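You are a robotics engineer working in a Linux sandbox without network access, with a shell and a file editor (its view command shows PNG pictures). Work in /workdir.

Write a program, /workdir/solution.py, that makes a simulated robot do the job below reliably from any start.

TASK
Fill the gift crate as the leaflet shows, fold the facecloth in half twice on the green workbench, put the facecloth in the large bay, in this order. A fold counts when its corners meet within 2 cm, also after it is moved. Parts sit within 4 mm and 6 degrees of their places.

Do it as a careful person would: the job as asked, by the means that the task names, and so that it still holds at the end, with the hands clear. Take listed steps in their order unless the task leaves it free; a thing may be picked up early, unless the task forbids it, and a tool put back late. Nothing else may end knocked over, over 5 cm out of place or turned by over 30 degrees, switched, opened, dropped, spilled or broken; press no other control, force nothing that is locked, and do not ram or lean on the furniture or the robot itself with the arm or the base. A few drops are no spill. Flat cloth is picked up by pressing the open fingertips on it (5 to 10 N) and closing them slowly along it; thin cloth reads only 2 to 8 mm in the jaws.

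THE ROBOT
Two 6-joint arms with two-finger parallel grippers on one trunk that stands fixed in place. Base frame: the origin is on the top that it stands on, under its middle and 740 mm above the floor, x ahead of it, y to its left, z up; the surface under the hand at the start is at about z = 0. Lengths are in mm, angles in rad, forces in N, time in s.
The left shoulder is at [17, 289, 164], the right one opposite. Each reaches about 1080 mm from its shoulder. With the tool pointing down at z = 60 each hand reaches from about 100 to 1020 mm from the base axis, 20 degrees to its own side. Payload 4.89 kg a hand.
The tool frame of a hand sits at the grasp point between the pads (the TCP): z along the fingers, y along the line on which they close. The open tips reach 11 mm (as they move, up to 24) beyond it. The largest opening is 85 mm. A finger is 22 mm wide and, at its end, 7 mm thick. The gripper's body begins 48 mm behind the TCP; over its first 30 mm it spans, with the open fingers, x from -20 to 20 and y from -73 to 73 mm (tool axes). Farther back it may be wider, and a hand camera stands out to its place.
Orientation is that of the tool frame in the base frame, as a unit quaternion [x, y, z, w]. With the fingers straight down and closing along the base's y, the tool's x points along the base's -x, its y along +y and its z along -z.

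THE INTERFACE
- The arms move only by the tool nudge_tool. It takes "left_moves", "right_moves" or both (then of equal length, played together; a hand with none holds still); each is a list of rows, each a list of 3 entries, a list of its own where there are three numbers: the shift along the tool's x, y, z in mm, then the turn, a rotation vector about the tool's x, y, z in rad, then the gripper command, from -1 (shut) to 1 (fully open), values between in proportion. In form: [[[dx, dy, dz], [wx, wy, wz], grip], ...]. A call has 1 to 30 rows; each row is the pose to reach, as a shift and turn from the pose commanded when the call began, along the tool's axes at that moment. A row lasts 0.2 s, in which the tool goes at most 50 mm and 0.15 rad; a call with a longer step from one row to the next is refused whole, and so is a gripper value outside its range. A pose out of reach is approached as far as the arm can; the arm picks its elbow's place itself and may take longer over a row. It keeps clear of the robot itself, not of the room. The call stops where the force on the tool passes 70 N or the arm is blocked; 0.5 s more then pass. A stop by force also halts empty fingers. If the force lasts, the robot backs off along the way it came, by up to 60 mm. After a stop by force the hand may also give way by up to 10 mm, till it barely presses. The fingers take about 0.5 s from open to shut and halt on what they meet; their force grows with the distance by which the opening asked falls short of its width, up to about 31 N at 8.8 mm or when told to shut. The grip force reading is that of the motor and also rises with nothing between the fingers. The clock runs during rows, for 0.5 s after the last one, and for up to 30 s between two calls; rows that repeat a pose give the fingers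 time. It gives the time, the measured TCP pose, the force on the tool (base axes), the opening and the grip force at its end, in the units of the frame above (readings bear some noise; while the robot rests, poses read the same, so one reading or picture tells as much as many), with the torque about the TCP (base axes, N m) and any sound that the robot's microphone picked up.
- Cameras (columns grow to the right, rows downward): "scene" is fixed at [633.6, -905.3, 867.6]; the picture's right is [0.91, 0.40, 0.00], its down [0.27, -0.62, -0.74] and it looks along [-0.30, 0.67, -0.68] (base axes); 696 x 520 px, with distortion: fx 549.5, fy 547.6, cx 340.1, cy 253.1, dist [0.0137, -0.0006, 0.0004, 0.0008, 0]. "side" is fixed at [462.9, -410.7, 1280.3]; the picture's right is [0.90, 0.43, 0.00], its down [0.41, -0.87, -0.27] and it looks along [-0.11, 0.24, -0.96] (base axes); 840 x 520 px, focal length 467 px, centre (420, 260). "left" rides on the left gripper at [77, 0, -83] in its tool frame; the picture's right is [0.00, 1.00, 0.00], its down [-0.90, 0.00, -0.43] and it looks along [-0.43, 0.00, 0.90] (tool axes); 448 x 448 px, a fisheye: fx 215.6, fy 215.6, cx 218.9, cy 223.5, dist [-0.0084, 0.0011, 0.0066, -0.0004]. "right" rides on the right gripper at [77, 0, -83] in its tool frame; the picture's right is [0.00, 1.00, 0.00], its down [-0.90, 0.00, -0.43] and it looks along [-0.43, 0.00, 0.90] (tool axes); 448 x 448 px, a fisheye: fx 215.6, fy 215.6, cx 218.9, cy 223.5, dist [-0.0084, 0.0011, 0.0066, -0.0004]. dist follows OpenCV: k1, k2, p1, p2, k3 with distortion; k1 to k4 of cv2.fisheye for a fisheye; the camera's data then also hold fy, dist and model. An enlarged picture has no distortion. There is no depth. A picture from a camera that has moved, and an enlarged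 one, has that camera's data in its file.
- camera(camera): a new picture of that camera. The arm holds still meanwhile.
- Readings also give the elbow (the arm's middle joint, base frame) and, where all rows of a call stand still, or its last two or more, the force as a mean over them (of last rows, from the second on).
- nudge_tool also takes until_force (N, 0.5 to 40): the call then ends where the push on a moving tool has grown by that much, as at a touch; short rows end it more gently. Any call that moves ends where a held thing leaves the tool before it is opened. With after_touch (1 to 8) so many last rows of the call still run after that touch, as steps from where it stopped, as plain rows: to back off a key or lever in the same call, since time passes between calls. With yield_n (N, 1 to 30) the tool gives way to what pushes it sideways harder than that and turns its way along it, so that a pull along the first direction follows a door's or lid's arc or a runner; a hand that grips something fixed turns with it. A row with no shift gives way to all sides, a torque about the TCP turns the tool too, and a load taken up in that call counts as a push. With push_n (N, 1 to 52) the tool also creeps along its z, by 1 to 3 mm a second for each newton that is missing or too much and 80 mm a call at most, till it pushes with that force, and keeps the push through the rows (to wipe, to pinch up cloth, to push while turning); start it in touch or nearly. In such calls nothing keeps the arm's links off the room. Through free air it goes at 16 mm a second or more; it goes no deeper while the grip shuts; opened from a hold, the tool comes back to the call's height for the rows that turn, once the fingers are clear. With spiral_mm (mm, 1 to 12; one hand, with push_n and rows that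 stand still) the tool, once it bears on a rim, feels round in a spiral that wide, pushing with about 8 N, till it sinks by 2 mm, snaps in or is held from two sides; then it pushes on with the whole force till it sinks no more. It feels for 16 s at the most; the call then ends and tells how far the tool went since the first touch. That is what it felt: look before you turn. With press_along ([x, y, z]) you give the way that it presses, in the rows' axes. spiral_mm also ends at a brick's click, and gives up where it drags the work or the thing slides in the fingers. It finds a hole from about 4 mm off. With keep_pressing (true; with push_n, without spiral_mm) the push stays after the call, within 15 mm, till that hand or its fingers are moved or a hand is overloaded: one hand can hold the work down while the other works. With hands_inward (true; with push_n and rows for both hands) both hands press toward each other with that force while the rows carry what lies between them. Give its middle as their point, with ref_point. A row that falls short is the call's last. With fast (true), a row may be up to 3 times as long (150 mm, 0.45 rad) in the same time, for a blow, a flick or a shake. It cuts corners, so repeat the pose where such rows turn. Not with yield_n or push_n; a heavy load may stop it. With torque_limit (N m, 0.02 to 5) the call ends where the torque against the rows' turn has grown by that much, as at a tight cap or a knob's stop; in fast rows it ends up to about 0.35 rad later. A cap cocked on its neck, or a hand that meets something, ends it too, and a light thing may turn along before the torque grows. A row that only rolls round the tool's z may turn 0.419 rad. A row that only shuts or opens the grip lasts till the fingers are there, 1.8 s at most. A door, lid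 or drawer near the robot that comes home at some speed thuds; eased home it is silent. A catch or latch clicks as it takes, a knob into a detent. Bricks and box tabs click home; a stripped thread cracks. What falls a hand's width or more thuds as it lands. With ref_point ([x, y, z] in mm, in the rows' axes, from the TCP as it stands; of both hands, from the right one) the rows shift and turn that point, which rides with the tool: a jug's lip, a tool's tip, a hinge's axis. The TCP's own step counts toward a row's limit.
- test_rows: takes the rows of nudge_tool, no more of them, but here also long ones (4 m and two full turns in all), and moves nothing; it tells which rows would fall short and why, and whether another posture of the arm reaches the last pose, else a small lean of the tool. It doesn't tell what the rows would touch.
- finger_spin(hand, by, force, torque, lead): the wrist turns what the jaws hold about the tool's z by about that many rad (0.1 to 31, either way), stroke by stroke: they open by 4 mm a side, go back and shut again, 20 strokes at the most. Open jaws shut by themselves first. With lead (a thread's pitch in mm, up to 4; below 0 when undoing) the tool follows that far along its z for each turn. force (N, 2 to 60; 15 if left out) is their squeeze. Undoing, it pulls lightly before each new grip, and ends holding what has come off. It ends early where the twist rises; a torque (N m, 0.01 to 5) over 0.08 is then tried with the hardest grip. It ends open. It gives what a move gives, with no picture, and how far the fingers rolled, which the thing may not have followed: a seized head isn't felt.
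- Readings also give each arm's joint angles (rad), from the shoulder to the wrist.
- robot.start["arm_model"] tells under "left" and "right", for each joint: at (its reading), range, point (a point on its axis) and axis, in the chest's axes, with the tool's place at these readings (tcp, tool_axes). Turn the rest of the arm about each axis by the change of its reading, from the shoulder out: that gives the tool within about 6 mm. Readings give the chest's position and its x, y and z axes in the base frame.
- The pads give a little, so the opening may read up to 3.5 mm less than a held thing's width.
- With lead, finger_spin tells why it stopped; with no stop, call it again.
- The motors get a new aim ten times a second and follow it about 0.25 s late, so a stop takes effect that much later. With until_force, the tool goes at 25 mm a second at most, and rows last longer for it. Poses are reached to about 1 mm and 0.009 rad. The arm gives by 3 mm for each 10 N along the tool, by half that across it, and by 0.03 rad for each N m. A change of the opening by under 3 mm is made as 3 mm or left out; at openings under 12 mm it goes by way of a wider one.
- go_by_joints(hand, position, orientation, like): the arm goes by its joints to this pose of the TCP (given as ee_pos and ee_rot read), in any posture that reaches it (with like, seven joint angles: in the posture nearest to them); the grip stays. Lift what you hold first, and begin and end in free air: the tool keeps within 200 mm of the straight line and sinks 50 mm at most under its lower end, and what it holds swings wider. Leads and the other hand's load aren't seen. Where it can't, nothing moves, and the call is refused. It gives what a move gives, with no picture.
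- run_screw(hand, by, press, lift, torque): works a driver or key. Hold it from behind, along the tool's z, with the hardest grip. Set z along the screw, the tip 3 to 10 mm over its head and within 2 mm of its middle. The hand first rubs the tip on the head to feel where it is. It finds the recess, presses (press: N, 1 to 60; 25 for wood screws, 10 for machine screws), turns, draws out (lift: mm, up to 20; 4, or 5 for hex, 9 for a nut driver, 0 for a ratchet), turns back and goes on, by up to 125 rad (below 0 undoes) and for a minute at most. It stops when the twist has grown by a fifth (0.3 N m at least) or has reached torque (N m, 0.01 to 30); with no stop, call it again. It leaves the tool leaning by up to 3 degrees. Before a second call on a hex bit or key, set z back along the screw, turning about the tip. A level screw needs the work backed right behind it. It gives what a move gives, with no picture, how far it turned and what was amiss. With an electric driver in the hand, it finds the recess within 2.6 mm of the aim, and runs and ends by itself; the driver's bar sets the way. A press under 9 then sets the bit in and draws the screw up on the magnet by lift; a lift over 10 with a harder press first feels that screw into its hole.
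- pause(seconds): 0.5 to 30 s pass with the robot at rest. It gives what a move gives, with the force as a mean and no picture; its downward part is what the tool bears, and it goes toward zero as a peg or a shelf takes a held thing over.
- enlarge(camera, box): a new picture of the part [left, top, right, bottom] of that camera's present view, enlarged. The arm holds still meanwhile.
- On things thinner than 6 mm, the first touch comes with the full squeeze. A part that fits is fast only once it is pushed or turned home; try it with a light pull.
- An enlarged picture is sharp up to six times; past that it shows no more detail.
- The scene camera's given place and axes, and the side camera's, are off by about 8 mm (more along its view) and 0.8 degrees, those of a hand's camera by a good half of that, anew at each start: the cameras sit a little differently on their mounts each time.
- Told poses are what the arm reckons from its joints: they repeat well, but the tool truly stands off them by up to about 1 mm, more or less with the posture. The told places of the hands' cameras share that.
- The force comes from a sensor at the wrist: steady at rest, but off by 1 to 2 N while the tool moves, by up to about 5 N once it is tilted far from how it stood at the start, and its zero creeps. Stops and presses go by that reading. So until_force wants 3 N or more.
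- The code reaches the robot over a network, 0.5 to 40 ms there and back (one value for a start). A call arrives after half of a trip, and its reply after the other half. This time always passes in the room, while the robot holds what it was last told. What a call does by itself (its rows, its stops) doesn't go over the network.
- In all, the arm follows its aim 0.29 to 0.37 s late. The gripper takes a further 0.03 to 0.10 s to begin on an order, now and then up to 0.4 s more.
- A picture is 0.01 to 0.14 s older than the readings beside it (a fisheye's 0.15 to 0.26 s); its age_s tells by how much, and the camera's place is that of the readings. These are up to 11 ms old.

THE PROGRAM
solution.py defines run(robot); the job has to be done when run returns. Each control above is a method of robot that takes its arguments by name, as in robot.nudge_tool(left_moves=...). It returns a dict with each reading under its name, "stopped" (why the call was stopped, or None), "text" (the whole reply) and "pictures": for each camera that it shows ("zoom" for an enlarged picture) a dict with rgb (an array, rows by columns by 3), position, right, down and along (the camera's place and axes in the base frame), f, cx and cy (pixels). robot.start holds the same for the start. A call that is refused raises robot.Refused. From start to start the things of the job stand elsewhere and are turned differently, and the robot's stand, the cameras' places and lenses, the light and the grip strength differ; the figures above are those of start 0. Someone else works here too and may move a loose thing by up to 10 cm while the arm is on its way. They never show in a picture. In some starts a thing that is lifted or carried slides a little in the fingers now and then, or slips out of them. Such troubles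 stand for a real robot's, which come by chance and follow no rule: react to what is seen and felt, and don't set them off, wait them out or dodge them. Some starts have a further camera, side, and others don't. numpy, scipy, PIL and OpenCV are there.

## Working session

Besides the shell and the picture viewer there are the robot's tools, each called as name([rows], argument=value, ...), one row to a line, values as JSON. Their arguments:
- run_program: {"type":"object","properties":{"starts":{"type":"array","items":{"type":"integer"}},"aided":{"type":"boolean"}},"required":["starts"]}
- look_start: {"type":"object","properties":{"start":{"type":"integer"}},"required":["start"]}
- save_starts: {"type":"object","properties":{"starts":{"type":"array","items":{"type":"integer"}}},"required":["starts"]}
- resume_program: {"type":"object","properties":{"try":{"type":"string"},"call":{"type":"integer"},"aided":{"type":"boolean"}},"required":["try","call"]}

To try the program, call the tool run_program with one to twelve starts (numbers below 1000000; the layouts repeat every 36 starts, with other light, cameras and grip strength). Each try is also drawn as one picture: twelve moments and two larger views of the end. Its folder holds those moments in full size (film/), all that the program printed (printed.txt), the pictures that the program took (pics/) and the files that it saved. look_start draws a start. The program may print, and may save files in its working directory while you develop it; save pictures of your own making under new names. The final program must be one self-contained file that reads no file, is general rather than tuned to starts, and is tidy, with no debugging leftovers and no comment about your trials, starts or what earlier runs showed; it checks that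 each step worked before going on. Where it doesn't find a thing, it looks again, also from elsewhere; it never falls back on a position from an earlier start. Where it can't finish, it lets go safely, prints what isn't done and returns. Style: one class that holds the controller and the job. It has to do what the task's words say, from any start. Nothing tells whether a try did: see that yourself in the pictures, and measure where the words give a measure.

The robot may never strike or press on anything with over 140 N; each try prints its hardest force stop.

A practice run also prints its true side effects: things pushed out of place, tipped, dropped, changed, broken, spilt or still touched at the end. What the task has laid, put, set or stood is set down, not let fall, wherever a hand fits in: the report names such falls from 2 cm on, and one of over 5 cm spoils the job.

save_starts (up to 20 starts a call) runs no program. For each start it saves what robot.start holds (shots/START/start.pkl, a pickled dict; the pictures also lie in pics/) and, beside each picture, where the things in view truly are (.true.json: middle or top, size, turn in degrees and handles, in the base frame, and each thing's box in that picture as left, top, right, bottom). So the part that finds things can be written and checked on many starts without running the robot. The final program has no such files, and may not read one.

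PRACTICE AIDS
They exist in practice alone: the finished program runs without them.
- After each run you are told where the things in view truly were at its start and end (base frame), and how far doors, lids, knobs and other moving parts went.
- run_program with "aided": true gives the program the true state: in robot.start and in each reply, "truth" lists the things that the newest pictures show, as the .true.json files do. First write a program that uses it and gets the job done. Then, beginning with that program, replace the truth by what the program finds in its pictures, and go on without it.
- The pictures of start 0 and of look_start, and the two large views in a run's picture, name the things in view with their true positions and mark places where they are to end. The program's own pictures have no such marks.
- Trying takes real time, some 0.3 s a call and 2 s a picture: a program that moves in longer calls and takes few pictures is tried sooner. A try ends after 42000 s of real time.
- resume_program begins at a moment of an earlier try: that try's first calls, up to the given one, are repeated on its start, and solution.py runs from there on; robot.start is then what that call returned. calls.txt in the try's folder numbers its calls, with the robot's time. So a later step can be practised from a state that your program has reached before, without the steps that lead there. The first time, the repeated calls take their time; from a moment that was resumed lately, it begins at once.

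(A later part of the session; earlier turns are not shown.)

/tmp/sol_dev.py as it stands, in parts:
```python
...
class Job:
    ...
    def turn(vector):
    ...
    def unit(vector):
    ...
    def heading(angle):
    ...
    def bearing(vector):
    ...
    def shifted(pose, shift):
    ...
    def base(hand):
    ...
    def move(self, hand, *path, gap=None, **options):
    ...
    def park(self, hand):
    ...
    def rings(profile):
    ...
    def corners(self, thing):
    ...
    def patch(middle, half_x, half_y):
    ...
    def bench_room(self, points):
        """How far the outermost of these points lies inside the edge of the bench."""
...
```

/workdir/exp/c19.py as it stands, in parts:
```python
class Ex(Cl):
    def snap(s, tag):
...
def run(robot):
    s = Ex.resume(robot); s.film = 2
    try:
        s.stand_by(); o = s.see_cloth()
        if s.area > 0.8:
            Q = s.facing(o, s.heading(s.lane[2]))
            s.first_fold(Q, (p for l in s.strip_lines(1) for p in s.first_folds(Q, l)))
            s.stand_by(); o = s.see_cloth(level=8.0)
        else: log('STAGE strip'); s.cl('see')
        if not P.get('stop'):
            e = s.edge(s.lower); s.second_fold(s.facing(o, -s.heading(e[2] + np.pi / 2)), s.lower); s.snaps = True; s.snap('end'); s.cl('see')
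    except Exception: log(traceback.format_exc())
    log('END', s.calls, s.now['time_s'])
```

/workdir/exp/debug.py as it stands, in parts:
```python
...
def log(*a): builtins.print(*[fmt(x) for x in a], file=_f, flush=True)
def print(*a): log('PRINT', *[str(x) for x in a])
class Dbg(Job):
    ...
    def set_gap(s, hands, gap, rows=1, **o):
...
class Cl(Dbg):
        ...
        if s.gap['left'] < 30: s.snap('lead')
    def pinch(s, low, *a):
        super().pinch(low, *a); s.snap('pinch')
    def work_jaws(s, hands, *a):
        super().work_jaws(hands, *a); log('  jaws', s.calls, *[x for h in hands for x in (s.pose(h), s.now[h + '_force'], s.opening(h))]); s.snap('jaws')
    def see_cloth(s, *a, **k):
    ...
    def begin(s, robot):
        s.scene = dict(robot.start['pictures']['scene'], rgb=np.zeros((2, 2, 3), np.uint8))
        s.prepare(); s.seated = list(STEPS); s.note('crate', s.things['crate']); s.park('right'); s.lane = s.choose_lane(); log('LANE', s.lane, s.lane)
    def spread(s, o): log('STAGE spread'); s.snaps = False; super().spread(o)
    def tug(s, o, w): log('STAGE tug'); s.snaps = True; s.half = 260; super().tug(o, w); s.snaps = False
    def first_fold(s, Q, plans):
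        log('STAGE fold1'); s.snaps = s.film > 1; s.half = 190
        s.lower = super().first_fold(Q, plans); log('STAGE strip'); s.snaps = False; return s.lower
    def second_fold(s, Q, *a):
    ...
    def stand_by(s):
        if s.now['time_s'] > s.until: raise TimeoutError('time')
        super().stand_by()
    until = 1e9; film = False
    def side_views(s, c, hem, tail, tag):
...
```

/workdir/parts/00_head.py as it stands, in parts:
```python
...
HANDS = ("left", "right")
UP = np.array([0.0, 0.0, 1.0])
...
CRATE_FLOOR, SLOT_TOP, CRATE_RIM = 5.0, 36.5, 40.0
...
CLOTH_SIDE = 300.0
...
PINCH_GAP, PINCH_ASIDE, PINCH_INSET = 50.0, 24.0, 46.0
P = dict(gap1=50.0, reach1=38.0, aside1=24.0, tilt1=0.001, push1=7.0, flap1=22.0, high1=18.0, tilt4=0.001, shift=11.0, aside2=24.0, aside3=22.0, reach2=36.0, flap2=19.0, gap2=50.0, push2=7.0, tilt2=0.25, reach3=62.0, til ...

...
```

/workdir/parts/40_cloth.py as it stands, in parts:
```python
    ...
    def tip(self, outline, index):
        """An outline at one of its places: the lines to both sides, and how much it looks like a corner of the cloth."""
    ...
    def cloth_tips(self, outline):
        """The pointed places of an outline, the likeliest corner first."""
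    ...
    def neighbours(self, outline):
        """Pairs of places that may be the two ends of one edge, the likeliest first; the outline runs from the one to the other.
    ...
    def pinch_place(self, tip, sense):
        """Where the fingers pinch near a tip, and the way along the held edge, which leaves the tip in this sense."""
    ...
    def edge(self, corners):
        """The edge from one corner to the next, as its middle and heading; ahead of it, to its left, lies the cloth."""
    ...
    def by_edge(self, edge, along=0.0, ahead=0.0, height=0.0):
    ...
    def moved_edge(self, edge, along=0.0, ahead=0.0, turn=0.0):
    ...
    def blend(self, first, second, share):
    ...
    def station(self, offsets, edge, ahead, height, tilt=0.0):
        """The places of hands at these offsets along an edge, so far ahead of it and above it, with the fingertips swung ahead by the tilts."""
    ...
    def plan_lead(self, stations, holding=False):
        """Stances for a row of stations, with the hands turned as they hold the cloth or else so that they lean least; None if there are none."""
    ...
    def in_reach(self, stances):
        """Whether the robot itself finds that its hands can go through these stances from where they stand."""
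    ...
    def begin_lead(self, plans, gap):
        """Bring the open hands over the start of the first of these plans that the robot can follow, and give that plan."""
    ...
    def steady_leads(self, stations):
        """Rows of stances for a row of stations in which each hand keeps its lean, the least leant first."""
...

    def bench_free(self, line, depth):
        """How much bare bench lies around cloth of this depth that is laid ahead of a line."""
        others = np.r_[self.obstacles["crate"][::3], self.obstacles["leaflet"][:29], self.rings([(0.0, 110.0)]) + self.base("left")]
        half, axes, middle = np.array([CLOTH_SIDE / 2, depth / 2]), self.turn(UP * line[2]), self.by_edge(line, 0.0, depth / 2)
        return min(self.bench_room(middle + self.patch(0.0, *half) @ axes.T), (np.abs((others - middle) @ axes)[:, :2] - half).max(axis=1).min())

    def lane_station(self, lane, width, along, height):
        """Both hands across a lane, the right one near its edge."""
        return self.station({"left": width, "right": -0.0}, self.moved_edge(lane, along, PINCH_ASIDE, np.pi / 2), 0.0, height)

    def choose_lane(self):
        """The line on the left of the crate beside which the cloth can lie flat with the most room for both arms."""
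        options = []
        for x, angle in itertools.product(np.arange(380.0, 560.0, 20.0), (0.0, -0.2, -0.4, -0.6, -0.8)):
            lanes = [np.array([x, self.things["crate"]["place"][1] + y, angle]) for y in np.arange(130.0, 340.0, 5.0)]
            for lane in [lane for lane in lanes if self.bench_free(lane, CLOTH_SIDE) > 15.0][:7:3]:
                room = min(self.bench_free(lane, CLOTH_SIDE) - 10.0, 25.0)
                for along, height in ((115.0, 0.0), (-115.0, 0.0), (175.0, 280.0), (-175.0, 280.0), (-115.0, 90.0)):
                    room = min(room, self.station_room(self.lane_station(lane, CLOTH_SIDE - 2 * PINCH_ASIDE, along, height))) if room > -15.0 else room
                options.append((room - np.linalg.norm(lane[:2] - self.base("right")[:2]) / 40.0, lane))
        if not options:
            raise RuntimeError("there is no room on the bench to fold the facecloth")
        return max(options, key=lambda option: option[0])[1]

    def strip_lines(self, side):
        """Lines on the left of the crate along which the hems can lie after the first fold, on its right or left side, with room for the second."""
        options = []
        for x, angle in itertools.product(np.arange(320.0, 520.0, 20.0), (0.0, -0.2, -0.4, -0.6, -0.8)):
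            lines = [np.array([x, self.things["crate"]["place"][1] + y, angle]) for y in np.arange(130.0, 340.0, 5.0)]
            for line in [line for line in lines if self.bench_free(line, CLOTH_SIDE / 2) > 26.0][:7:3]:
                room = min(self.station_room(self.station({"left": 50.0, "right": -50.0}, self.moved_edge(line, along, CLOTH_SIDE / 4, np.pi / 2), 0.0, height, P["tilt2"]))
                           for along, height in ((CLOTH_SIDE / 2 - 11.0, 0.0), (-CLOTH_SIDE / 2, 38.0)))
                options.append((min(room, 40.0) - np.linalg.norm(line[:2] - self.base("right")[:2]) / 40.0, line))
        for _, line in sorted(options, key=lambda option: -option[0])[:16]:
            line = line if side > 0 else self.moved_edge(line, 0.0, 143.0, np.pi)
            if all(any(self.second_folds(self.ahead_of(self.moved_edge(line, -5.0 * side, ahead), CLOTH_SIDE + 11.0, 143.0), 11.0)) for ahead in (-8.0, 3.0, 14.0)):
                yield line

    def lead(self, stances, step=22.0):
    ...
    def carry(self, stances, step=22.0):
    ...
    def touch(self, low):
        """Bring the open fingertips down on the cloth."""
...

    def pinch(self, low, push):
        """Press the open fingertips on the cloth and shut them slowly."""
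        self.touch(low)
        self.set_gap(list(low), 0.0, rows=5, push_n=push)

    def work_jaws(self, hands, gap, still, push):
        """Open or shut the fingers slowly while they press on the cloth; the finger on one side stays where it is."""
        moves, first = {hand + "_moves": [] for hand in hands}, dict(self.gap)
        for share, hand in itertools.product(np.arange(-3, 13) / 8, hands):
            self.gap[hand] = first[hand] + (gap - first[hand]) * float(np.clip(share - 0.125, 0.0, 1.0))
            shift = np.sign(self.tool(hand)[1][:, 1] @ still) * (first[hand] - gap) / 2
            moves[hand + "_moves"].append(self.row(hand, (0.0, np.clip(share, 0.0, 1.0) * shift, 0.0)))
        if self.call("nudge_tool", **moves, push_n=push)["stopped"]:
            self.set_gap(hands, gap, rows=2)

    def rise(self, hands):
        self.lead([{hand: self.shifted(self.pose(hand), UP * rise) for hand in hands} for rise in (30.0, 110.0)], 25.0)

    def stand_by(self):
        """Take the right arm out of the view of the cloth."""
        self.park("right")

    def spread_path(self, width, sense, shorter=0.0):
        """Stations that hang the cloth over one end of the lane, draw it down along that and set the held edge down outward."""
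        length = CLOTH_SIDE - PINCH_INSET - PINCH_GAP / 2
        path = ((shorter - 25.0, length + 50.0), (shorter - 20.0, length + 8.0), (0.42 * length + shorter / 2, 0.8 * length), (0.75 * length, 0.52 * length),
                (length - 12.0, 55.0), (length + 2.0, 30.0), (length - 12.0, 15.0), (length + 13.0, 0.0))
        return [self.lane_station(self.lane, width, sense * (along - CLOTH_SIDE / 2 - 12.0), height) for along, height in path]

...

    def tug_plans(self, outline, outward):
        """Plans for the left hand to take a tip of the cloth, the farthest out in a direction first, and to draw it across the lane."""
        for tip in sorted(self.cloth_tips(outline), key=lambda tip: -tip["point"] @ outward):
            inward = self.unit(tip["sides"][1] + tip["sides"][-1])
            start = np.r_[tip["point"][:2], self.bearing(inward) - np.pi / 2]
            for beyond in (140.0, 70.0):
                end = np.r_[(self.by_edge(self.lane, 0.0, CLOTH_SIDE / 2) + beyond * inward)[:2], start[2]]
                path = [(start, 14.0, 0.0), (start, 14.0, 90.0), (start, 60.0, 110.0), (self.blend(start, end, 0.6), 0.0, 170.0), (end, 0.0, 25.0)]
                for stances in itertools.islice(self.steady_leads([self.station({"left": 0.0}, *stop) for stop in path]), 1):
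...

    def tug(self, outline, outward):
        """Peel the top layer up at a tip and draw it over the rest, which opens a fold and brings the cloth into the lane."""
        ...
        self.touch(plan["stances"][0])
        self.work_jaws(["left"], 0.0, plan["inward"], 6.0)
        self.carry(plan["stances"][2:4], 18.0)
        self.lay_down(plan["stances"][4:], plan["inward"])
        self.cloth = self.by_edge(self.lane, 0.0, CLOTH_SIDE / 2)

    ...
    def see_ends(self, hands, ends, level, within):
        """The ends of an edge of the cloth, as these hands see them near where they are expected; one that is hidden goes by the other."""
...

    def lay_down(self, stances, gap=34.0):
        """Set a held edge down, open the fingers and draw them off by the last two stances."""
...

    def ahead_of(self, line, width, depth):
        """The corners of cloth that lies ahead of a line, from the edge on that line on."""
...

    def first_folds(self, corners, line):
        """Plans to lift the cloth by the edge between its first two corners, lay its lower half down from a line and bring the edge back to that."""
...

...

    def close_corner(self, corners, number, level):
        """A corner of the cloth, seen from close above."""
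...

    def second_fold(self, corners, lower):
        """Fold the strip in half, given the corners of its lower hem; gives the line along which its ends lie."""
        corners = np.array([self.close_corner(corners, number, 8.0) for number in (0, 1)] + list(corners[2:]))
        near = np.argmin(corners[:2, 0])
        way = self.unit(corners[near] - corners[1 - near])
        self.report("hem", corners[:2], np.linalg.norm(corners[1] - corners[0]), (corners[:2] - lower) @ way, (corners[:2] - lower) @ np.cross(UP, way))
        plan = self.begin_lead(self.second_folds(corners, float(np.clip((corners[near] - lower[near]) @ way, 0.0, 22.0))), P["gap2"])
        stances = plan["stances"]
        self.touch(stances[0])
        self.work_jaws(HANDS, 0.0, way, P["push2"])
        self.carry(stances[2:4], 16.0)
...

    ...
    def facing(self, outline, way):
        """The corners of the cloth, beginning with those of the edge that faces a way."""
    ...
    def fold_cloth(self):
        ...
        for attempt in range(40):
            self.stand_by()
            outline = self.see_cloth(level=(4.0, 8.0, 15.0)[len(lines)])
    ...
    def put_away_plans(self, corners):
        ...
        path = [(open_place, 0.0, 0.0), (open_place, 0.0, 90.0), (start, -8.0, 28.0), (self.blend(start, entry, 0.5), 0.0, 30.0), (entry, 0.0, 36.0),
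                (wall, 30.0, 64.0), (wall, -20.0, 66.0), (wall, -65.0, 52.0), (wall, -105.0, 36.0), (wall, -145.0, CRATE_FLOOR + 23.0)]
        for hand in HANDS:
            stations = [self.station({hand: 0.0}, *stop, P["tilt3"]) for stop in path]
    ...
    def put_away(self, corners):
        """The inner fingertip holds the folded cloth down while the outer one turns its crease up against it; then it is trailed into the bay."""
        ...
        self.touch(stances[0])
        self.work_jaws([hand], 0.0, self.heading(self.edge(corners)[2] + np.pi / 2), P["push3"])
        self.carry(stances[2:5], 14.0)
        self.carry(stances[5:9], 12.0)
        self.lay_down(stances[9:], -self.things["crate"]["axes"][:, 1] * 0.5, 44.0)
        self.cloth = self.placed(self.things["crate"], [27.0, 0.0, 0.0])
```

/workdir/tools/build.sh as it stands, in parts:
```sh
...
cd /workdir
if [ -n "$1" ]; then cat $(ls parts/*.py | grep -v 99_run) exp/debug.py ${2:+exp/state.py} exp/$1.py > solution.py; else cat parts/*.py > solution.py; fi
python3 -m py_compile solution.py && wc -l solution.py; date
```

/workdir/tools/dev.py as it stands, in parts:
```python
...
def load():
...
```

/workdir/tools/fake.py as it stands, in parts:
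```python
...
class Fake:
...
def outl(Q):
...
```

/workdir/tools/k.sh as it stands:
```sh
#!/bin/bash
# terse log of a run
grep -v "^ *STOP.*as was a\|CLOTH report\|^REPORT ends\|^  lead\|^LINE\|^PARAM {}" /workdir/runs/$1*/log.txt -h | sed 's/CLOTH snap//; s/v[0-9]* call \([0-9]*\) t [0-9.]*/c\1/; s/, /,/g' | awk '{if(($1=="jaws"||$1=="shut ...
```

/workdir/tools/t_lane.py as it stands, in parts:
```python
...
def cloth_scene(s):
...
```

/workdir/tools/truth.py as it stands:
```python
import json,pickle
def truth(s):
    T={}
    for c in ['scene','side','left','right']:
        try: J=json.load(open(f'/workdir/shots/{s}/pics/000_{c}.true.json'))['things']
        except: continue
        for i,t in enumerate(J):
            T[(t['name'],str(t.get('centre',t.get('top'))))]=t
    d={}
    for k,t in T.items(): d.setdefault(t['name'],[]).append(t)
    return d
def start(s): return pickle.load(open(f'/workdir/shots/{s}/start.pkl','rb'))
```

```bash
cd /workdir; tools/k.sh 049 170; python3 tools/sum.py 049; rm -f view/a.png; python3 tools/mont.py view/a.png 5 0.55 $(ls runs/049_start17/hand*.jpg | head -15)
```

```text
PARAM {'cam': 1.0}
CLOTH see c77 [[562,45,4],[673,315,6],[408,433,3],[293,158,3]] 1.0 14.0
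RECT [[411.0,434.0],[294.0,162.0],[560.0,46.0],[675.0,315.0]] [295.93,289.67,292.0,289.53] 0.98 0.97
STAGE fold1
LEAN 0.0 0.0
    jaws 8.2 [535.7,84.2,27.9,0.01,-0.0,1.17] [2.5,-0.2,6.6] 8.2
 jaws c86 [[531,64,7],[636,322,2],[408,433,3],[294,157,3]] 0.89 24.0
 lead c94 [[573,85,11],[294,86,16],[296,53,3],[591,54,3]] 0.45 37.0
 open c97 [[575,85,15],[289,97,23],[295,53,3],[591,52,3]] 0.45 33.0
LEAFLET MOVED [268.0,-194.0,133.0] [268.0,-195.0,133.0]
STAGE strip
CLOTH see c103 [[574,18,8],[283,28,7],[295,53,3],[591,52,3]] 0.55 28.0
RECT [[283.0,33.0],[573.0,21.0],[594.0,173.0],[295.0,187.0]] [289.78,153.09,298.94,154.56] 0.95 0.53
STAGE fold2
REPORT hem [[283.75,29.84,0.0],[572.54,17.59,0.0]] 289.05 [12.0,19.02] [29.66,31.46]
LEAFLET MOVED [268.0,-195.0,133.0] [268.0,-199.0,133.0]
LEAN 0.39 0.29
    jaws 9.0 [542.4,44.7,29.2,-0.14,0.25,1.55] [2.7,0.3,6.1] 2.3
 jaws c114 [[535,22,7],[282,28,7],[295,53,3],[552,55,3]] 0.48 31.0
 lead c118 [[335,31,51],[284,27,6],[296,52,3],[389,88,30]] 0.26 82.0
 lead c121 [[322,32,21],[285,26,6],[296,51,3],[378,92,30]] 0.26 48.0
 open c124 [[337,32,19],[300,24,7],[310,50,3],[310,70,58]] 0.27 58.0
STAGE packet
 end c127 [[314,28,17],[299,23,6],[310,49,3],[297,63,31]] 0.28 44.0
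CLOTH see c128 [[314,28,17],[299,23,6],[310,49,3],[297,63,31]] 0.28 44.0
END 128 270.7
17: cam:1 0.97 !LEAFLET MOVED [268.0, -194.0, 133.0] [268.0, -195.0, 133.0] 
   T-B (34,17) (25,12) [289 153 298 154] !LEAFLET MOVED [268.0, -195.0, 133.0] [268.0, -199.0, 133.0] | packet (-9,26) (3,39) (-14,5) MAX 40 [] t270.7
```

View /workdir/view/a.png

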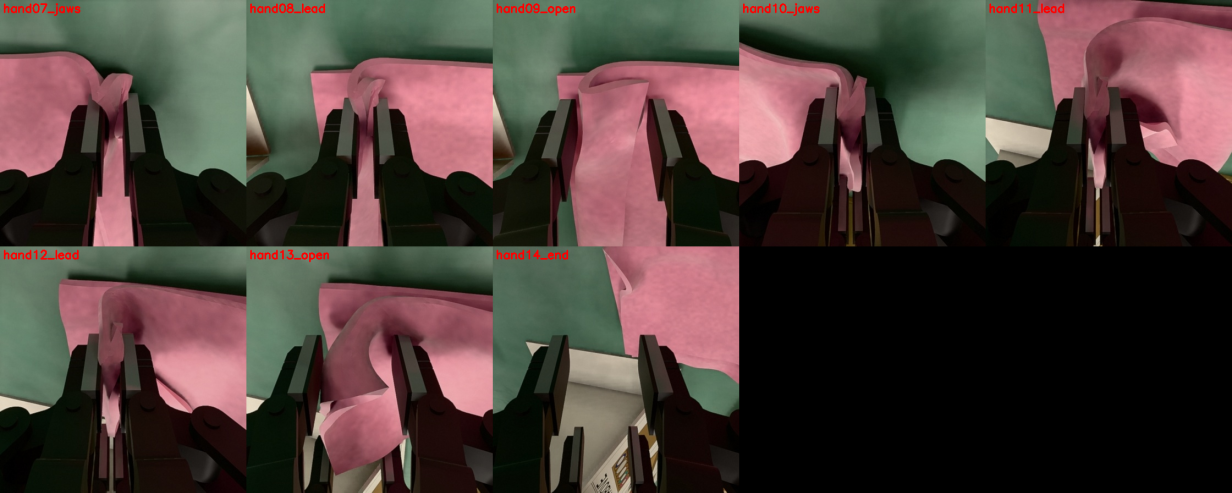

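```bash
cd /workdir; grep -n "def tthing" -A14 tools/dev.py; sed -n 50,75p parts/25_fit.py; sed -n 26,42p parts/27_find.py; sed -n 44,47p parts/30_scene.py;  sed -n 104,120p parts/30_scene.py; grep -n "def look_from" -A32 parts/20_camera.py; grep -n "def look(" -A22 parts/20_camera.py; grep -h "note.*leaflet" runs/04[02]_start*/log.txt | cut -c1-150 | awk 'NR%2==0' | head -24; python3 -c "
import json;t=json.load(open('shots/17/pics/'+[f for f in __import__('os').listdir('shots/17/pics') if 'scene' in f and 'true' in f][0]));t=t['things'] if isinstance(t,dict) else t;print([x for x in t if 'leaf' in x['name']])"
```

```text
18:def tthing(j,t):
19-    n=t['name']; a=np.radians(t['yaw']); c=np.array(t['centre'],float); Rz=lambda a:j.turn([0,0,a])
20-    if 'crate' in n: return j.thing('crate',c*[1,1,0],Rz(a-np.pi/2))
21-    if 'leaflet' in n: return j.thing('leaflet',c*[1,1,0],Rz(a-np.pi/2))
22-    if 'divider' in n: return j.thing(n.split()[0],c,Rz(a)@j.turn([np.radians(t['tilt']) if t['tilt']>30 else 0,0,0]))
23-    return j.thing(n.split()[0],c,np.eye(3))
24-def draw(j,v,things,im=None,k=1):
25-    im=cv2.resize(bgr(v),None,fx=k,fy=k,interpolation=cv2.INTER_CUBIC) if im is None else im
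26-    for t in things:
27-        for P,c in j.shape(t['kind']):
28-            own,n=j.silhouette(v,t,P)
29-            for p in j.project(v,j.placed(t,own)): cv2.circle(im,tuple(((p+.5)*k*16-8).astype(int).tolist()),12,(0,0,255) if t['support']>0.5 else (255,0,255),-1,cv2.LINE_AA,4)
30-    return im
31-def calibrated(s,run):
32-    j=job(s); V=views(run); T=pickle.load(open(run+'/truth.pkl','rb')); out={}
                               for z, radius in profile])

    def shape(self, kind):
        """A thing as convex solids in its own frame, each with its colour."""
        if kind == "crate":
            return [(self.box(CRATE_HALF, (0.0, 0.0, CRATE_HALF[2])), "wood")]
        if kind == "leaflet":
            return [(np.array([[x, y, z] for x, z in LEAFLET_FACE for y in (-LEAFLET_HALF, LEAFLET_HALF)]), "white")]
        if kind in DIVIDERS:
            return [(self.box(DIVIDERS[kind]), "brown")]
        radius, shoulder, neck, cap_radius, height = BOTTLES[kind]
        neck_radius = min(cap_radius, radius - 4.0) - 1.0
        body = [(0.0, radius - 1.5), (1.5, radius), (shoulder, radius),
                ((shoulder + neck) / 2, 0.6 * radius + 0.4 * neck_radius), (neck, neck_radius)]
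        cap = [(neck, cap_radius), (height - 0.8, cap_radius), (height, cap_radius - 0.8)]
        return [(self.rings(body) - UP * height / 2, kind), (self.rings(cap) - UP * height / 2, "white")]

    def thing(self, kind, place, axes):
        return {"kind": kind, "place": np.array(place, float), "axes": np.array(axes, float), "support": 0.0}

    @staticmethod
    def placed(thing, points):
        return thing["place"] + np.asarray(points, float) @ thing["axes"].T

    def corners(self, thing):
        return self.placed(thing, np.concatenate([points for points, _ in self.shape(thing["kind"])]))
        ring = np.array([[x, y, 0.0] for x in np.linspace(-1, 1, 5) for y in np.linspace(-1, 1, 5) if max(abs(x), abs(y)) == 1])
        probes = [(ring * 113.0 + UP * 40.0, "wood", 1.0), (ring * 60.0, "wood", 0.5), (ring * 145.0 + UP * 30.0, "wood", -1.0)]
        return self.search_level("crate", views, ((330.0, 720.0), (-330.0, 260.0)), probes)

    def find_leaflet(self, views):
        (front, _), (back, top) = LEAFLET_FACE
        across, rise = np.linspace(-195.0, 195.0, 9), np.linspace(0.03, 0.95, 5)

        def face(spots):
            return np.array([[front + (back - front) * share, y, top * share] for y, share in spots])

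        inside = face([(y, share) for y in across for share in rise[[0, -1]]] + [(y, share) for y in across[[0, -1]] for share in rise])
        beside = face([(y, share) for y in (-230.0, 230.0) for share in rise / 2])
        before = np.array([[front + 14.0, y, 0.0] for y in across])
        probes = [(inside, "white", 1.0), (inside, "bench", -1.0), (beside, "bench", 0.7), (before, "bench", 0.7)]
        return self.search_level("leaflet", views, ((60.0, 400.0), (-330.0, 260.0)), probes)

    def levelled(self, thing):
        """A crate or leaflet set flat on the bench."""
        return dict(thing, place=thing["place"] * [1.0, 1.0, 0.0], axes=self.turn(UP * self.bearing(thing["axes"][:, 0])))

            self.mount[hand] = np.zeros(6)
            self.find_crate_again(hand)
        raise RuntimeError(f"the {hand} camera could not be checked against the crate")

    def measure_leaflet(self, hand):
        for reach in (20.0, None):
            leaflet = self.things["leaflet"]
            eyes = [self.placed(leaflet, [x, y, 560.0]) for x in (260.0, 340.0) for y in (0.0, 100.0, -100.0)]
            views = self.look_from(hand, eyes, self.corners(leaflet), 25.0 if reach else 130.0)
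            leaflet = self.fit(leaflet, views, reach, SLACK_COARSE) if reach or not views else self.find_leaflet(views)
            if leaflet["support"] > 0.5:
                self.note("leaflet", self.levelled(self.fit(self.levelled(leaflet), views, 12.0, SLACK_LEVEL)))
                return

    def survey(self, everywhere=False):
        """Find the parts that are still loose: on the right of the crate, or all over the bench."""
        crate = self.things["crate"]["place"]
108:    def look_from(self, hand, eyes, points, margin, yaws=None):
109-        """An enlarged view of points from one of the eyes, as a list: empty if the hand can't get to any."""
110-        pose = self.vantage(hand, eyes, points, yaws)
111-        if pose is None:
112-            return []
113-        try:
114-            self.travel(hand, pose, gap=FULL_GAP)
115-        except RuntimeError:
116-            return []
117-        return [self.look(hand, points, margin)]
57:    def look(self, hand, points=None, margin=0.0):
58-        """A picture of a hand's camera: the whole view, or enlarged to these points and a margin round them."""
59-        if points is None:
60-            view = self.as_view(self.call("camera", camera=hand)["pictures"][hand], hand)
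61-        else:
62-            view = self.as_view(self.call("enlarge", camera=hand, box=self.box_round(hand, points, margin))
63-                                ["pictures"]["zoom"], hand)
64-        view["tool"], view["gap"] = self.tool(hand), self.opening(hand)
65-        return view
66-
67-    def lens_view(self, hand, place, axes):
68-        """What is known of a hand camera's view, were the tool to stand there."""
69-        return dict(self.as_view(self.start["pictures"][hand], hand), place=place + axes @ self.lens[hand][0],
70-                    axes=axes @ self.lens[hand][1], tool=(place, axes), gap=self.gap[hand])
71-
72-    def box_round(self, hand, points, margin):
73-        lens = self.lens_view(hand, *self.tool(hand))
74-        place, axes = self.eye(lens)
75-        around = np.atleast_2d(points)[:, None, :] + margin * np.r_[np.eye(3), -np.eye(3)]
76-        local = (around.reshape(-1, 3) - place) @ axes
77-        flat = local[:, :2] / np.maximum(local[:, 2:], 1.0)
78-        half = np.clip(np.ptp(flat, axis=0).max() / 2, 0.14, 1.1)
79-        middle = np.clip((flat.min(axis=0) + flat.max(axis=0)) / 2, half - [1.3, 1.5], [1.3, 1.5] - half)
   note v7 leaflet leaflet@[202.1, -105.8, 0.0] z[0.0, 0.0, 1.0] yaw-10.5 sup0.62 TRUE [212.0, -105.0, 133.0] yaw 80.0 tilt 0
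   note v7 leaflet leaflet@[223.7, -21.0, 0.0] z[0.0, 0.0, 1.0] yaw-19.6 sup0.64 TRUE [227.0, -20.0, 133.0] yaw 71.0 tilt 0
   note v7 leaflet leaflet@[184.3, -119.5, 0.0] z[0.0, 0.0, 1.0] yaw5.4 sup0.70 TRUE [188.0, -118.0, 133.0] yaw 96.0 tilt 0
   note v7 leaflet leaflet@[189.1, -71.5, 0.0] z[0.0, 0.0, 1.0] yaw-2.8 sup0.58 TRUE [197.0, -71.0, 133.0] yaw 88.0 tilt 0
   note v7 leaflet leaflet@[181.8, -68.8, 0.0] z[0.0, 0.0, 1.0] yaw-2.3 sup0.63 TRUE [190.0, -69.0, 133.0] yaw 88.0 tilt 0
   note v7 leaflet leaflet@[212.2, -47.0, 0.0] z[0.0, 0.0, 1.0] yaw4.4 sup0.67 TRUE [222.0, -44.0, 133.0] yaw 96.0 tilt 0
   note v7 leaflet leaflet@[262.9, -194.9, 0.0] z[0.0, 0.0, 1.0] yaw2.2 sup0.64 TRUE [268.0, -194.0, 133.0] yaw 93.0 tilt 0
   note v7 leaflet leaflet@[215.6, -110.8, 0.0] z[0.0, 0.0, 1.0] yaw-7.6 sup0.66 TRUE [223.0, -109.0, 133.0] yaw 83.0 tilt 0
   note v7 leaflet leaflet@[215.8, -129.2, 0.0] z[0.0, 0.0, 1.0] yaw5.4 sup0.66 TRUE [221.0, -127.0, 133.0] yaw 96.0 tilt 0
   note v7 leaflet leaflet@[224.7, 35.6, 0.0] z[0.0, 0.0, 1.0] yaw-8.9 sup0.59
   note v7 leaflet leaflet@[207.0, -115.1, -0.0] z[0.0, 0.0, 1.0] yaw-5.2 sup0.66 TRUE [212.0, -115.0, 133.0] yaw 86.0 tilt 0
   note v7 leaflet leaflet@[193.1, -49.9, 0.0] z[0.0, 0.0, 1.0] yaw2.7 sup0.68
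   note v7 leaflet leaflet@[207.2, -107.1, 0.0] z[0.0, 0.0, 1.0] yaw-11.5 sup0.61 TRUE [212.0, -105.0, 133.0] yaw 80.0 tilt 0
   note v7 leaflet leaflet@[224.2, -20.4, 0.0] z[0.0, 0.0, 1.0] yaw-19.8 sup0.64 TRUE [227.0, -20.0, 133.0] yaw 71.0 tilt 0
   note v13 leaflet leaflet@[185.4, -118.9, 0.0] z[0.0, 0.0, 1.0] yaw5.9 sup0.65 TRUE [188.0, -118.0, 133.0] yaw 96.0 tilt 0
   note v7 leaflet leaflet@[188.6, -68.8, 0.0] z[0.0, 0.0, 1.0] yaw-3.0 sup0.68 TRUE [197.0, -71.0, 133.0] yaw 88.0 tilt 0
   note v7 leaflet leaflet@[185.2, -69.7, 0.0] z[0.0, 0.0, 1.0] yaw-2.1 sup0.70 TRUE [190.0, -69.0, 133.0] yaw 88.0 tilt 0
   note v7 leaflet leaflet@[208.4, -47.0, 0.0] z[0.0, 0.0, 1.0] yaw4.3 sup0.51 TRUE [222.0, -44.0, 133.0] yaw 96.0 tilt 0
   note v7 leaflet leaflet@[261.8, -195.6, -0.0] z[0.0, 0.0, 1.0] yaw2.3 sup0.64 TRUE [268.0, -194.0, 133.0] yaw 93.0 tilt 0
   note v7 leaflet leaflet@[215.3, -110.2, 0.0] z[0.0, 0.0, 1.0] yaw-7.8 sup0.65 TRUE [223.0, -109.0, 133.0] yaw 83.0 tilt 0
   note v7 leaflet leaflet@[214.4, -129.1, 0.0] z[0.0, 0.0, 1.0] yaw5.9 sup0.67 TRUE [221.0, -127.0, 133.0] yaw 96.0 tilt 0
   note v7 leaflet leaflet@[231.0, 34.2, -0.0] z[0.0, 0.0, 1.0] yaw-8.6 sup0.61
   note v7 leaflet leaflet@[205.2, -114.5, 0.0] z[0.0, 0.0, 1.0] yaw-4.9 sup0.66 TRUE [212.0, -115.0, 133.0] yaw 86.0 tilt 0
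   note v7 leaflet leaflet@[186.4, -50.9, -0.0] z[0.0, 0.0, 1.0] yaw2.1 sup0.61
[{'name': 'gift set leaflet', 'centre': [268.0, -194.0, 133.0], 'size': [420.0, 193.0, 265.0], 'yaw': 93.0, 'tilt': 0, 'foot_top_z': [0.0, 265.0], 'box': [198, 105, 382, 288]}]
```

```bash
cd /workdir; grep -h "REPORT ends\|^  lead\|LINE" runs/049_start17/log.txt | cut -c1-200 | sed 's/, /,/g'; sed -n 84,107p parts/20_camera.py
```

```text
LINE 0.0
REPORT ends [[560.01,46.03,0.0],[674.63,314.59,0.0]] [[0.38,0.87,0.0],[-5.63,0.5,0.0]]
  lead 82 [558.1,74.4,54.5,0.0,0.0,1.17] [0.3,0.1,0.6] 49.5 [647.7,297.6,54.1,0.0,0.0,-1.97] [-0.3,-0.1,0.7] 50.3
  lead 88 [652.3,297.0,110.8,0.0,-0.0,-1.98] [-0.6,-0.1,-0.2] 6.6 [557.5,73.4,110.7,-0.0,0.01,1.16] [0.0,0.5,-0.3] 7.4
  lead 89 [335.5,49.3,336.3,0.0,-0.0,-0.0] [2.9,0.3,-0.1] 6.2 [583.8,49.7,335.7,-0.0,-0.0,3.14] [-2.6,0.0,-0.3] 6.2
  lead 90 [334.6,163.7,112.4,0.0,-0.0,-0.0] [2.9,0.5,0.4] 6.2 [584.7,164.6,112.1,0.01,0.0,3.14] [-2.9,0.2,0.5] 3.5
REPORT ends [[310.0,64.21,0.0],[610.0,64.21,0.0]] [[-13.0,-5.25,0.0],[-17.12,-16.0,0.0]]
  lead 93 [310.3,80.0,42.6,-0.0,-0.0,-0.03] [3.5,-0.1,1.4] 6.2 [560.5,70.9,42.6,0.0,-0.0,3.11] [-3.6,0.2,2.6] 3.5
  lead 99 [312.0,55.0,123.7,-0.0,0.15,-0.04] [-0.3,0.1,0.0] 33.5 [558.9,45.7,124.3,-0.0,0.01,3.1] [0.2,0.0,0.1] 33.9
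LINE 4.67
  lead 110 [573.0,157.5,52.3,-0.29,0.25,-1.58] [-0.7,0.1,1.1] 50.3 [569.2,45.6,52.8,-0.14,0.25,1.55] [1.1,0.1,0.4] 49.9
  lead 116 [488.8,160.9,108.1,-0.29,0.26,-1.57] [-0.6,-0.3,0.5] 7.0 [485.0,49.0,109.2,-0.15,0.26,1.55] [1.2,0.4,0.0] 2.3
  lead 117 [345.9,166.5,80.8,-0.29,0.26,-1.57] [-0.7,0.0,1.6] 7.0 [342.0,55.4,80.2,-0.14,0.25,1.55] [1.3,0.3,0.4] 2.3
  lead 120 [327.2,168.0,46.8,-0.29,0.25,-1.58] [-1.1,-0.1,2.7] 7.0 [321.4,56.0,46.9,-0.14,0.25,1.55] [1.4,0.3,0.7] 2.3
  lead 126 [303.6,169.6,122.1,-0.29,0.25,-1.58] [-0.8,0.1,0.5] 33.9 [299.9,57.1,122.7,-0.14,0.26,1.55] [1.0,0.3,0.2] 34.3

    def over(self, hand, point, height, yaw=0.0, pitch=0.0):
        """The pose with the camera this high over a point; a pitch turns the camera towards straight down."""
        pose = self.at(point, height, yaw, self.lean_to(-self.heading(yaw), pitch))
        return self.shifted(pose, -self.axes(pose) @ self.lens[hand][0])

    def vantage(self, hand, eyes, points, yaws=None, beside=()):
        """A pose with the camera at one of the eyes that sees the points and keeps clear, also of these poses of the other arm."""
        points, best = np.atleast_2d(points), (-np.inf, None)
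        for rank, eye in enumerate(np.asarray(eyes, float)):
            sight = self.unit(points.mean(axis=0) - eye)
            lean = self.lean_to(sight, np.arccos(-sight[2])) if yaws is None else (0.0, 0.0)
            for yaw in np.arange(0.0, 2 * np.pi, np.pi / 4) if yaws is None else yaws:
                pose = self.at(eye, None, yaw, lean)
                pose = self.unwound(hand, self.shifted(pose, -self.axes(pose) @ self.lens[hand][0]))
                room = self.clearance(hand, pose)
                if room > 5.0:
                    room = min([room] + [self.arms_apart({hand: pose, self.other(hand): other}) - 20.0 for other in beside])
                    seen = self.visible(self.lens_view(hand, pose[:3], self.axes(pose)), points).mean()
                    merit = min(room, 35.0) + 80.0 * seen - 2.0 * abs(pose[5] - self.pose(hand)[5]) - abs(self.twist(hand, pose)) - 3.0 * rank
                    if room > 5.0 and merit > best[0]:
                        best = (merit, pose)
        return best[1]
```

```bash
cd /workdir
python3 - <<'EOF'
s=open('parts/40_cloth.py').read()
def cut(a,b,new):
    global s
    i=s.index(a); j=s.index(b,i) if b else len(s); s=s[:i]+new+s[j:]
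cut('    def bench_free(self','    def lane_station(','''    def bench_free(self, line, depth):
        """How much bare bench lies around cloth of this depth that is laid ahead of a line."""
        others = np.r_[self.obstacles["crate"][::3], self.obstacles["leaflet"][:29], self.obstacles["leaflet"][28:260:29], self.rings([(0.0, 110.0)]) + self.base("left")]
        half, axes, middle = np.array([CLOTH_SIDE / 2, depth / 2]), self.turn(UP * line[2]), self.by_edge(line, 0.0, depth / 2)
        return min(self.bench_room(middle + self.patch(0.0, *half) @ axes.T), (np.abs((others - middle) @ axes)[:, :2] - half).max(axis=1).min())

''')
s=s.replace("((115.0, 0.0), (-115.0, 0.0), (175.0, 280.0), (-175.0, 280.0), (-115.0, 90.0))","((135.0, 0.0), (-115.0, 0.0), (175.0, 280.0), (-115.0, 90.0))")
s=s.replace('''    def strip_lines(self, side):
        """Lines on the left of the crate along which the hems can lie after the first fold, on its right or left side, with room for the second."""''','''    def strip_lines(self):
        """Lines on the left of the crate along which the hems can lie after the first fold, with room for the second."""''')
cut("            line = line if side > 0 else","                yield line\n",'''            if all(any(self.second_folds(self.ahead_of(self.moved_edge(line, along, ahead), CLOTH_SIDE + 11.0, 143.0), 11.0))
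                   for along, ahead in ((-5.0, -10.0), (-18.0, 0.0), (8.0, 0.0), (-5.0, 10.0))):
''')
s=s.replace('''    def work_jaws(self, hands, gap, still, push):
        """Open or shut the fingers slowly while they press on the cloth; the finger on one side stays where it is."""''','''    def work_jaws(self, hands, gap, still, **options):
        """Open or shut the fingers slowly; the finger on one side stays where it is."""''').replace('**moves, push_n=push)["stopped"]','**moves, **options)["stopped"]')
s=s.replace('plan["inward"], 6.0)','plan["inward"], push_n=6.0)').replace('np.pi / 2), P["push3"])','np.pi / 2), push_n=P["push3"])')
cut('    def rise(self','    def spread_path(','')
cut('    def spread_path(','    def tug_plans(','''    def release_path(self, line, ahead, height, way=1.0):
        """Stops that set a held edge down at a place before a line, and then topple what stood up in the fingers onward."""
        return [(line, ahead + way * onward, height + rise) for onward, rise in ((0.0, 0.0), (RELEASE_GAP / 2 + 4.0, 18.0), (RELEASE_GAP / 2 + 24.0, 26.0), (RELEASE_GAP / 2 + 24.0, 85.0))]

    def lay_down(self, stances):
        """Go through stances that end with those of a release path, and let the cloth go on the way."""
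        self.carry(stances[:-3], 12.0)
        hand = next(iter(stances[0]))
        self.work_jaws(list(stances[0]), RELEASE_GAP, (stances[-3][hand] - stances[-2][hand])[:3] * [1.0, 1.0, 0.0])
        self.lead(stances[-3:], 14.0)

    def spread_path(self, width, shorter=0.0):
        """Stations that hang the cloth over the far end of the lane and draw it down along that."""
        length = CLOTH_SIDE - PINCH_INSET - PINCH_GAP / 2
        path = ((shorter - 25.0, length + 50.0), (shorter - 20.0, length + 8.0), (0.42 * length + shorter / 2, 0.8 * length), (0.75 * length, 0.52 * length),
                (length - 12.0, 55.0), (length + 10.0, 25.0), (length + 30.0, 50.0), (length + 30.0, 110.0))
        return [self.lane_station(self.lane, width, CLOTH_SIDE / 2 + 6.0 - along, height) for along, height in path]

    def spread_plans(self, outline):
        """Plans to lift the cloth by what seems an edge and to hang it over the lane, from where it can be drawn down."""
        wide = CLOTH_SIDE - 2 * PINCH_ASIDE
        for first, second in self.neighbours(outline)[:5]:
            places = (self.pinch_place(first, 1), self.pinch_place(second, -1))
            width, sense = np.linalg.norm(places[0][0] - places[1][0]), int(np.copysign(1, (places[1][0] - places[0][0]) @ self.heading(self.lane[2] + np.pi / 2)))
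            grips = dict(zip(HANDS[::-sense], places))
            start = [{hand: (grips[hand][0] + UP * height, grips[hand][1], np.zeros(2)) for hand in HANDS} for height in (0.0, 90.0)]
            for along, shorter in ((0.0, 0.0), (70.0, 50.0)) if self.plan_lead(start) else ():
                hanging = [self.lane_station(self.lane, apart, along, wide + 30.0) for apart in (width, wide)]
                stances = self.plan_lead(start + hanging + self.spread_path(wide, shorter))
                if stances:
                    yield {"stances": stances, "along": along, "width": width}
                    break

    def spread(self, outline):
        """Lift the cloth by what seems an edge, pull that straight and draw the cloth down in the lane."""
        plan = self.begin_lead(self.spread_plans(outline), PINCH_GAP)
        self.touch(plan["stances"][0])
        self.set_gap(HANDS, 0.0, rows=5, push_n=7.0)
        self.carry(plan["stances"][1:2])
        self.carry(plan["stances"][2:3])
        across, pose, wide = self.heading(self.lane[2] + np.pi / 2), self.pose("left"), CLOTH_SIDE - 2 * PINCH_ASIDE
        self.move("left", self.shifted(pose, (wide + 45.0 - plan["width"]) * across), step=5.0, until_force=4.0)
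        width = plan["width"] + (self.pose("left") - pose)[:3] @ across - 6.0
        hanging = [self.lane_station(self.lane, width, plan["along"], wide + 30.0)]
        plans = (self.plan_lead(hanging + self.spread_path(width, shorter), holding=True) for shorter in (0.0, 30.0, 60.0, 100.0))
        stances = next((stances for stances in plans if stances and self.in_reach(stances)), None)
        if stances is None:
            raise RuntimeError("the hands cannot draw the facecloth down")
        self.lead(stances[:-2])
        self.set_gap(HANDS, PINCH_GAP, rows=2)
        self.lead(stances[-2:])
        self.cloth = self.by_edge(self.lane, 0.0, CLOTH_SIDE / 2)

''')
cut('    def pinch(self, low','    def work_jaws(','')
cut('    def lay_down(self, stances, gap','    def ahead_of(','')
s=s.replace('''(self.blend(start, end, 0.6), 0.0, 170.0), (end, 0.0, 25.0)]''','''(self.blend(start, end, 0.6), 0.0, 170.0), *self.release_path(end, 0.0, 25.0)]''').replace('self.lay_down(plan["stances"][4:], plan["inward"])','self.lay_down(plan["stances"][4:])')
cut('    def first_folds(self','    def close_corner(','''    def free_hem(self, outline):
        """The ends of the far hem, if the cloth is spread and that hem lies free; else None."""
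        if cv2.contourArea(outline[:, :2].astype(np.float32)) > 0.64 * CLOTH_SIDE**2:
            for first, second in itertools.permutations([tip for tip in self.cloth_tips(outline) if tip["merit"] > -0.45], 2):
                hem, run = second["point"] - first["point"], 2.0 * ((second["index"] - first["index"]) % len(outline))
                if CLOTH_SIDE - 15.0 < np.linalg.norm(hem) and run < CLOTH_SIDE + 16.0 and self.unit(hem) @ self.heading(self.lane[2] + np.pi / 2) > 0.85:
                    return np.array([first["point"], second["point"]])
        return None

    def hem_stations(self, line, stops):
        half = CLOTH_SIDE / 2 - P["aside1"] - 1.0
        return [self.station({"left": -half, "right": half}, *stop) for stop in stops]

    def return_path(self, hem):
        """Stations that bring the held hem back onto the lower one, a little towards its near end: in the second fold it lies inside, and gains."""
        line = self.moved_edge(hem, -P["shift"])
        return self.hem_stations(line, [(line, 100.0, 88.0), (line, P["flap1"] + 20.0, 52.0), *self.release_path(line, P["flap1"], P["high1"], -1.0)])

    def first_folds(self, ends):
        """Plans to lift the cloth by the hem between these ends, lay its lower half down from a line and bring the hem back to that."""
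        start, hanging, reach = self.edge(ends[::-1]), CLOTH_SIDE - P["reach1"] - 5.0, P["gap1"] / 2 - P["reach1"]
        half = np.linalg.norm(ends[1] - ends[0]) / 2 - P["aside1"]
        for line in self.strips:
            path = [(start, reach, 0.0), (start, reach, 90.0), (self.blend(start, line, 0.33), -10.0, 190.0), (self.blend(start, line, 0.67), -10.0, 270.0)]
            down = [(-10.0, hanging + 55.0), (-15.0, hanging + 6.0), (85.0, hanging - 38.0), (135.0, hanging - 95.0), (140.0, hanging - 145.0)]
            stances = self.plan_lead([self.station({"left": -half, "right": half}, *stop) for stop in path]
                                     + self.hem_stations(line, [(line, *stop) for stop in down]) + self.return_path(line))
            if stances:
                yield {"stances": stances, "line": line}

    def first_fold(self, ends):
        """Fold the cloth to a strip; gives the ends of its lower hem."""
        plan = self.begin_lead(self.first_folds(ends), P["gap1"])
        stances = plan["stances"]
        shifts = self.see_ends(HANDS[::-1], ends, 4.0, 16.0) - ends
        self.touch({hand: self.shifted(stances[0][hand], shift) for hand, shift in zip(HANDS[::-1], shifts)})
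        self.work_jaws(HANDS, 0.0, self.heading(self.edge(ends)[2] + np.pi / 2), push_n=P["push1"])
        self.carry(stances[1:2])
        self.carry(stances[2:5])
        self.carry(stances[5:10], 16.0)
        lower = self.see_ends(HANDS, self.ahead_of(plan["line"], CLOTH_SIDE, 0.0)[:2], 4.0, 48.0)
        stances = self.plan_lead(self.return_path(self.edge(lower)), holding=True)
        if stances is None:
            raise RuntimeError("the hands cannot lay the hem down")
        self.lay_down(stances)
        self.cloth = self.by_edge(self.edge(lower), 0.0, CLOTH_SIDE / 4)
        return lower

    def second_folds(self, corners, gain):
        """Plans to lead the far end of the strip in an arc onto its near end, where the upper layer stands out by a gain. Its hems run from the first corner to the second."""
        width = np.linalg.norm(corners[2] + corners[3] - corners[0] - corners[1]) / 2
        goal, start = (self.moved_edge(np.r_[end[:2], self.bearing(corners[1] - corners[0]) + np.pi / 2], width / 2) for end in corners[:2])
        offsets, reach, flap = {"left": width / 2 - P["aside3"], "right": P["aside2"] - width / 2}, P["reach2"], P["flap2"] + gain
        path = [(start, reach - P["gap2"] / 2, 0.0), (start, reach - P["gap2"] / 2, 80.0), (start, reach + 20.0, 45.0), (start, 95.0, 88.0), (start, 155.0, 106.0),
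                (start, 215.0, 90.0), (goal, -flap - 20.0, 58.0), *self.release_path(goal, -flap, P["high2"])]
        for stances in itertools.islice(self.steady_leads([self.station(offsets, *stop, P["tilt2"]) for stop in path]), 2):
            yield {"stances": stances, "line": self.moved_edge(goal, turn=np.pi)}

''')
s=s.replace('''        near = np.argmin(corners[:2, 0])
        way = self.unit(corners[near] - corners[1 - near])
''','''        way = self.unit(corners[0] - corners[1])
''').replace("(corners[near] - lower[near])","(corners[0] - lower[0])").replace('way, P["push2"])','way, push_n=P["push2"])')
s=s.replace('''(wall, -105.0, 36.0), (wall, -145.0, CRATE_FLOOR + 23.0)]''','''(wall, -105.0, 36.0),
                (wall, -145.0, CRATE_FLOOR + 23.0), (wall, -152.0, CRATE_FLOOR + 37.0), (wall, -152.0, 120.0)]''')
s=s.replace('''        self.lay_down(stances[9:], -self.things["crate"]["axes"][:, 1] * 0.5, 44.0)
''','''        self.carry(stances[9:10], 12.0)
        self.set_gap(hand, 44.0, rows=3)
        self.lead(stances[10:], 16.0)
''')
s=s.replace('self.stand_by()','self.park("right")')
open('parts/40_cloth.py','w').write(s)
s=open('parts/00_head.py').read()
s=s.replace("flap1=22.0","flap1=42.0").replace("flap2=19.0","flap2=22.0, high2=24.0").replace("P = dict(","RELEASE_GAP = 34.0\nP = dict(")
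open('parts/00_head.py','w').write(s)
s=open('exp/debug.py').read()
s=s.replace('''    def pinch(s, low, *a):
        super().pinch(low, *a); s.snap('pinch')
''','').replace("def work_jaws(s, hands, *a):\n        super().work_jaws(hands, *a)","def work_jaws(s, hands, *a, **k):\n        super().work_jaws(hands, *a, **k)")
s=s.replace("def first_fold(s, Q, plans):","def first_fold(s, Q):").replace("super().first_fold(Q, plans)","super().first_fold(Q)")
s=s.replace("        super().stand_by()\n","        s.park('right')\n").replace("log('LANE', s.lane, s.lane)","s.strips = list(itertools.islice(s.strip_lines(), 3)); log('LANE', s.lane, s.strips)")
open('exp/debug.py','w').write(s)
s=open('exp/c19.py').read()
s=s.replace("""            Q = s.facing(o, s.heading(s.lane[2]))
            s.first_fold(Q, (p for l in s.strip_lines(1) for p in s.first_folds(Q, l)))
""","""            s.strips = list(itertools.islice(s.strip_lines(), 3)); s.first_fold(s.free_hem(o))
""")
open('exp/c19.py','w').write(s)
EOF
sed -i 's/    def hem_stations(self, line, stops)/    def hem_stations(self, stops)/; s/self.hem_stations(line, /self.hem_stations(/' parts/40_cloth.py
python3 tools/res.py 040_start17:75:cam=1 && tools/build.sh c19 state; cat > tools/fake2.py <<'EOF'
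from fake import *
s = int(sys.argv[1]); j = cloth_scene(s); j.robot = Fake(j); j.now = dict(j.robot.st); j.report = lambda *a: None
t0 = time.time(); j.lane = j.choose_lane(); j.strips = list(itertools.islice(j.strip_lines(), 3)); print(j.lane, j.strips, time.time() - t0)
j.see_ends = lambda h, e, *a: e; j.close_corner = lambda c, n, l: c[n]
heap = outl(j.ahead_of(j.moved_edge(j.lane, 0, 60, .3), 170, 150)); j.spread(heap); print('spread', time.time() - t0)
o = outl(j.ahead_of(j.lane, 296, 296)); lower = j.first_fold(j.free_hem(o)); print('f1', time.time() - t0)
e = j.edge(lower); line = j.second_fold(j.ahead_of(j.moved_edge(e, -5), 311, 143), lower); print('f2', time.time() - t0)
o = outl(j.ahead_of(line, 146, 146)); j.put_away(j.facing(o, j.heading(line[2] + np.pi / 2))); j.tug(o, -j.heading(line[2] + np.pi / 2)); print('away', j.now['time_s'], time.time() - t0)
EOF
cd tools; sed -i '1a import itertools' fake2.py; python3 fake2.py 17
```

```text
2175 solution.py
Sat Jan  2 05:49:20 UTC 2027
[420.   98.   -0.4] [array([460.,  48.,   0.]), array([460. ,  63. ,  -0.2]), array([460.,  63.,   0.])] 27.27505135536194
spread 30.746347188949585
f1 33.83867025375366
f2 35.49771595001221
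away 86.10000000000002 37.26093769073486
```

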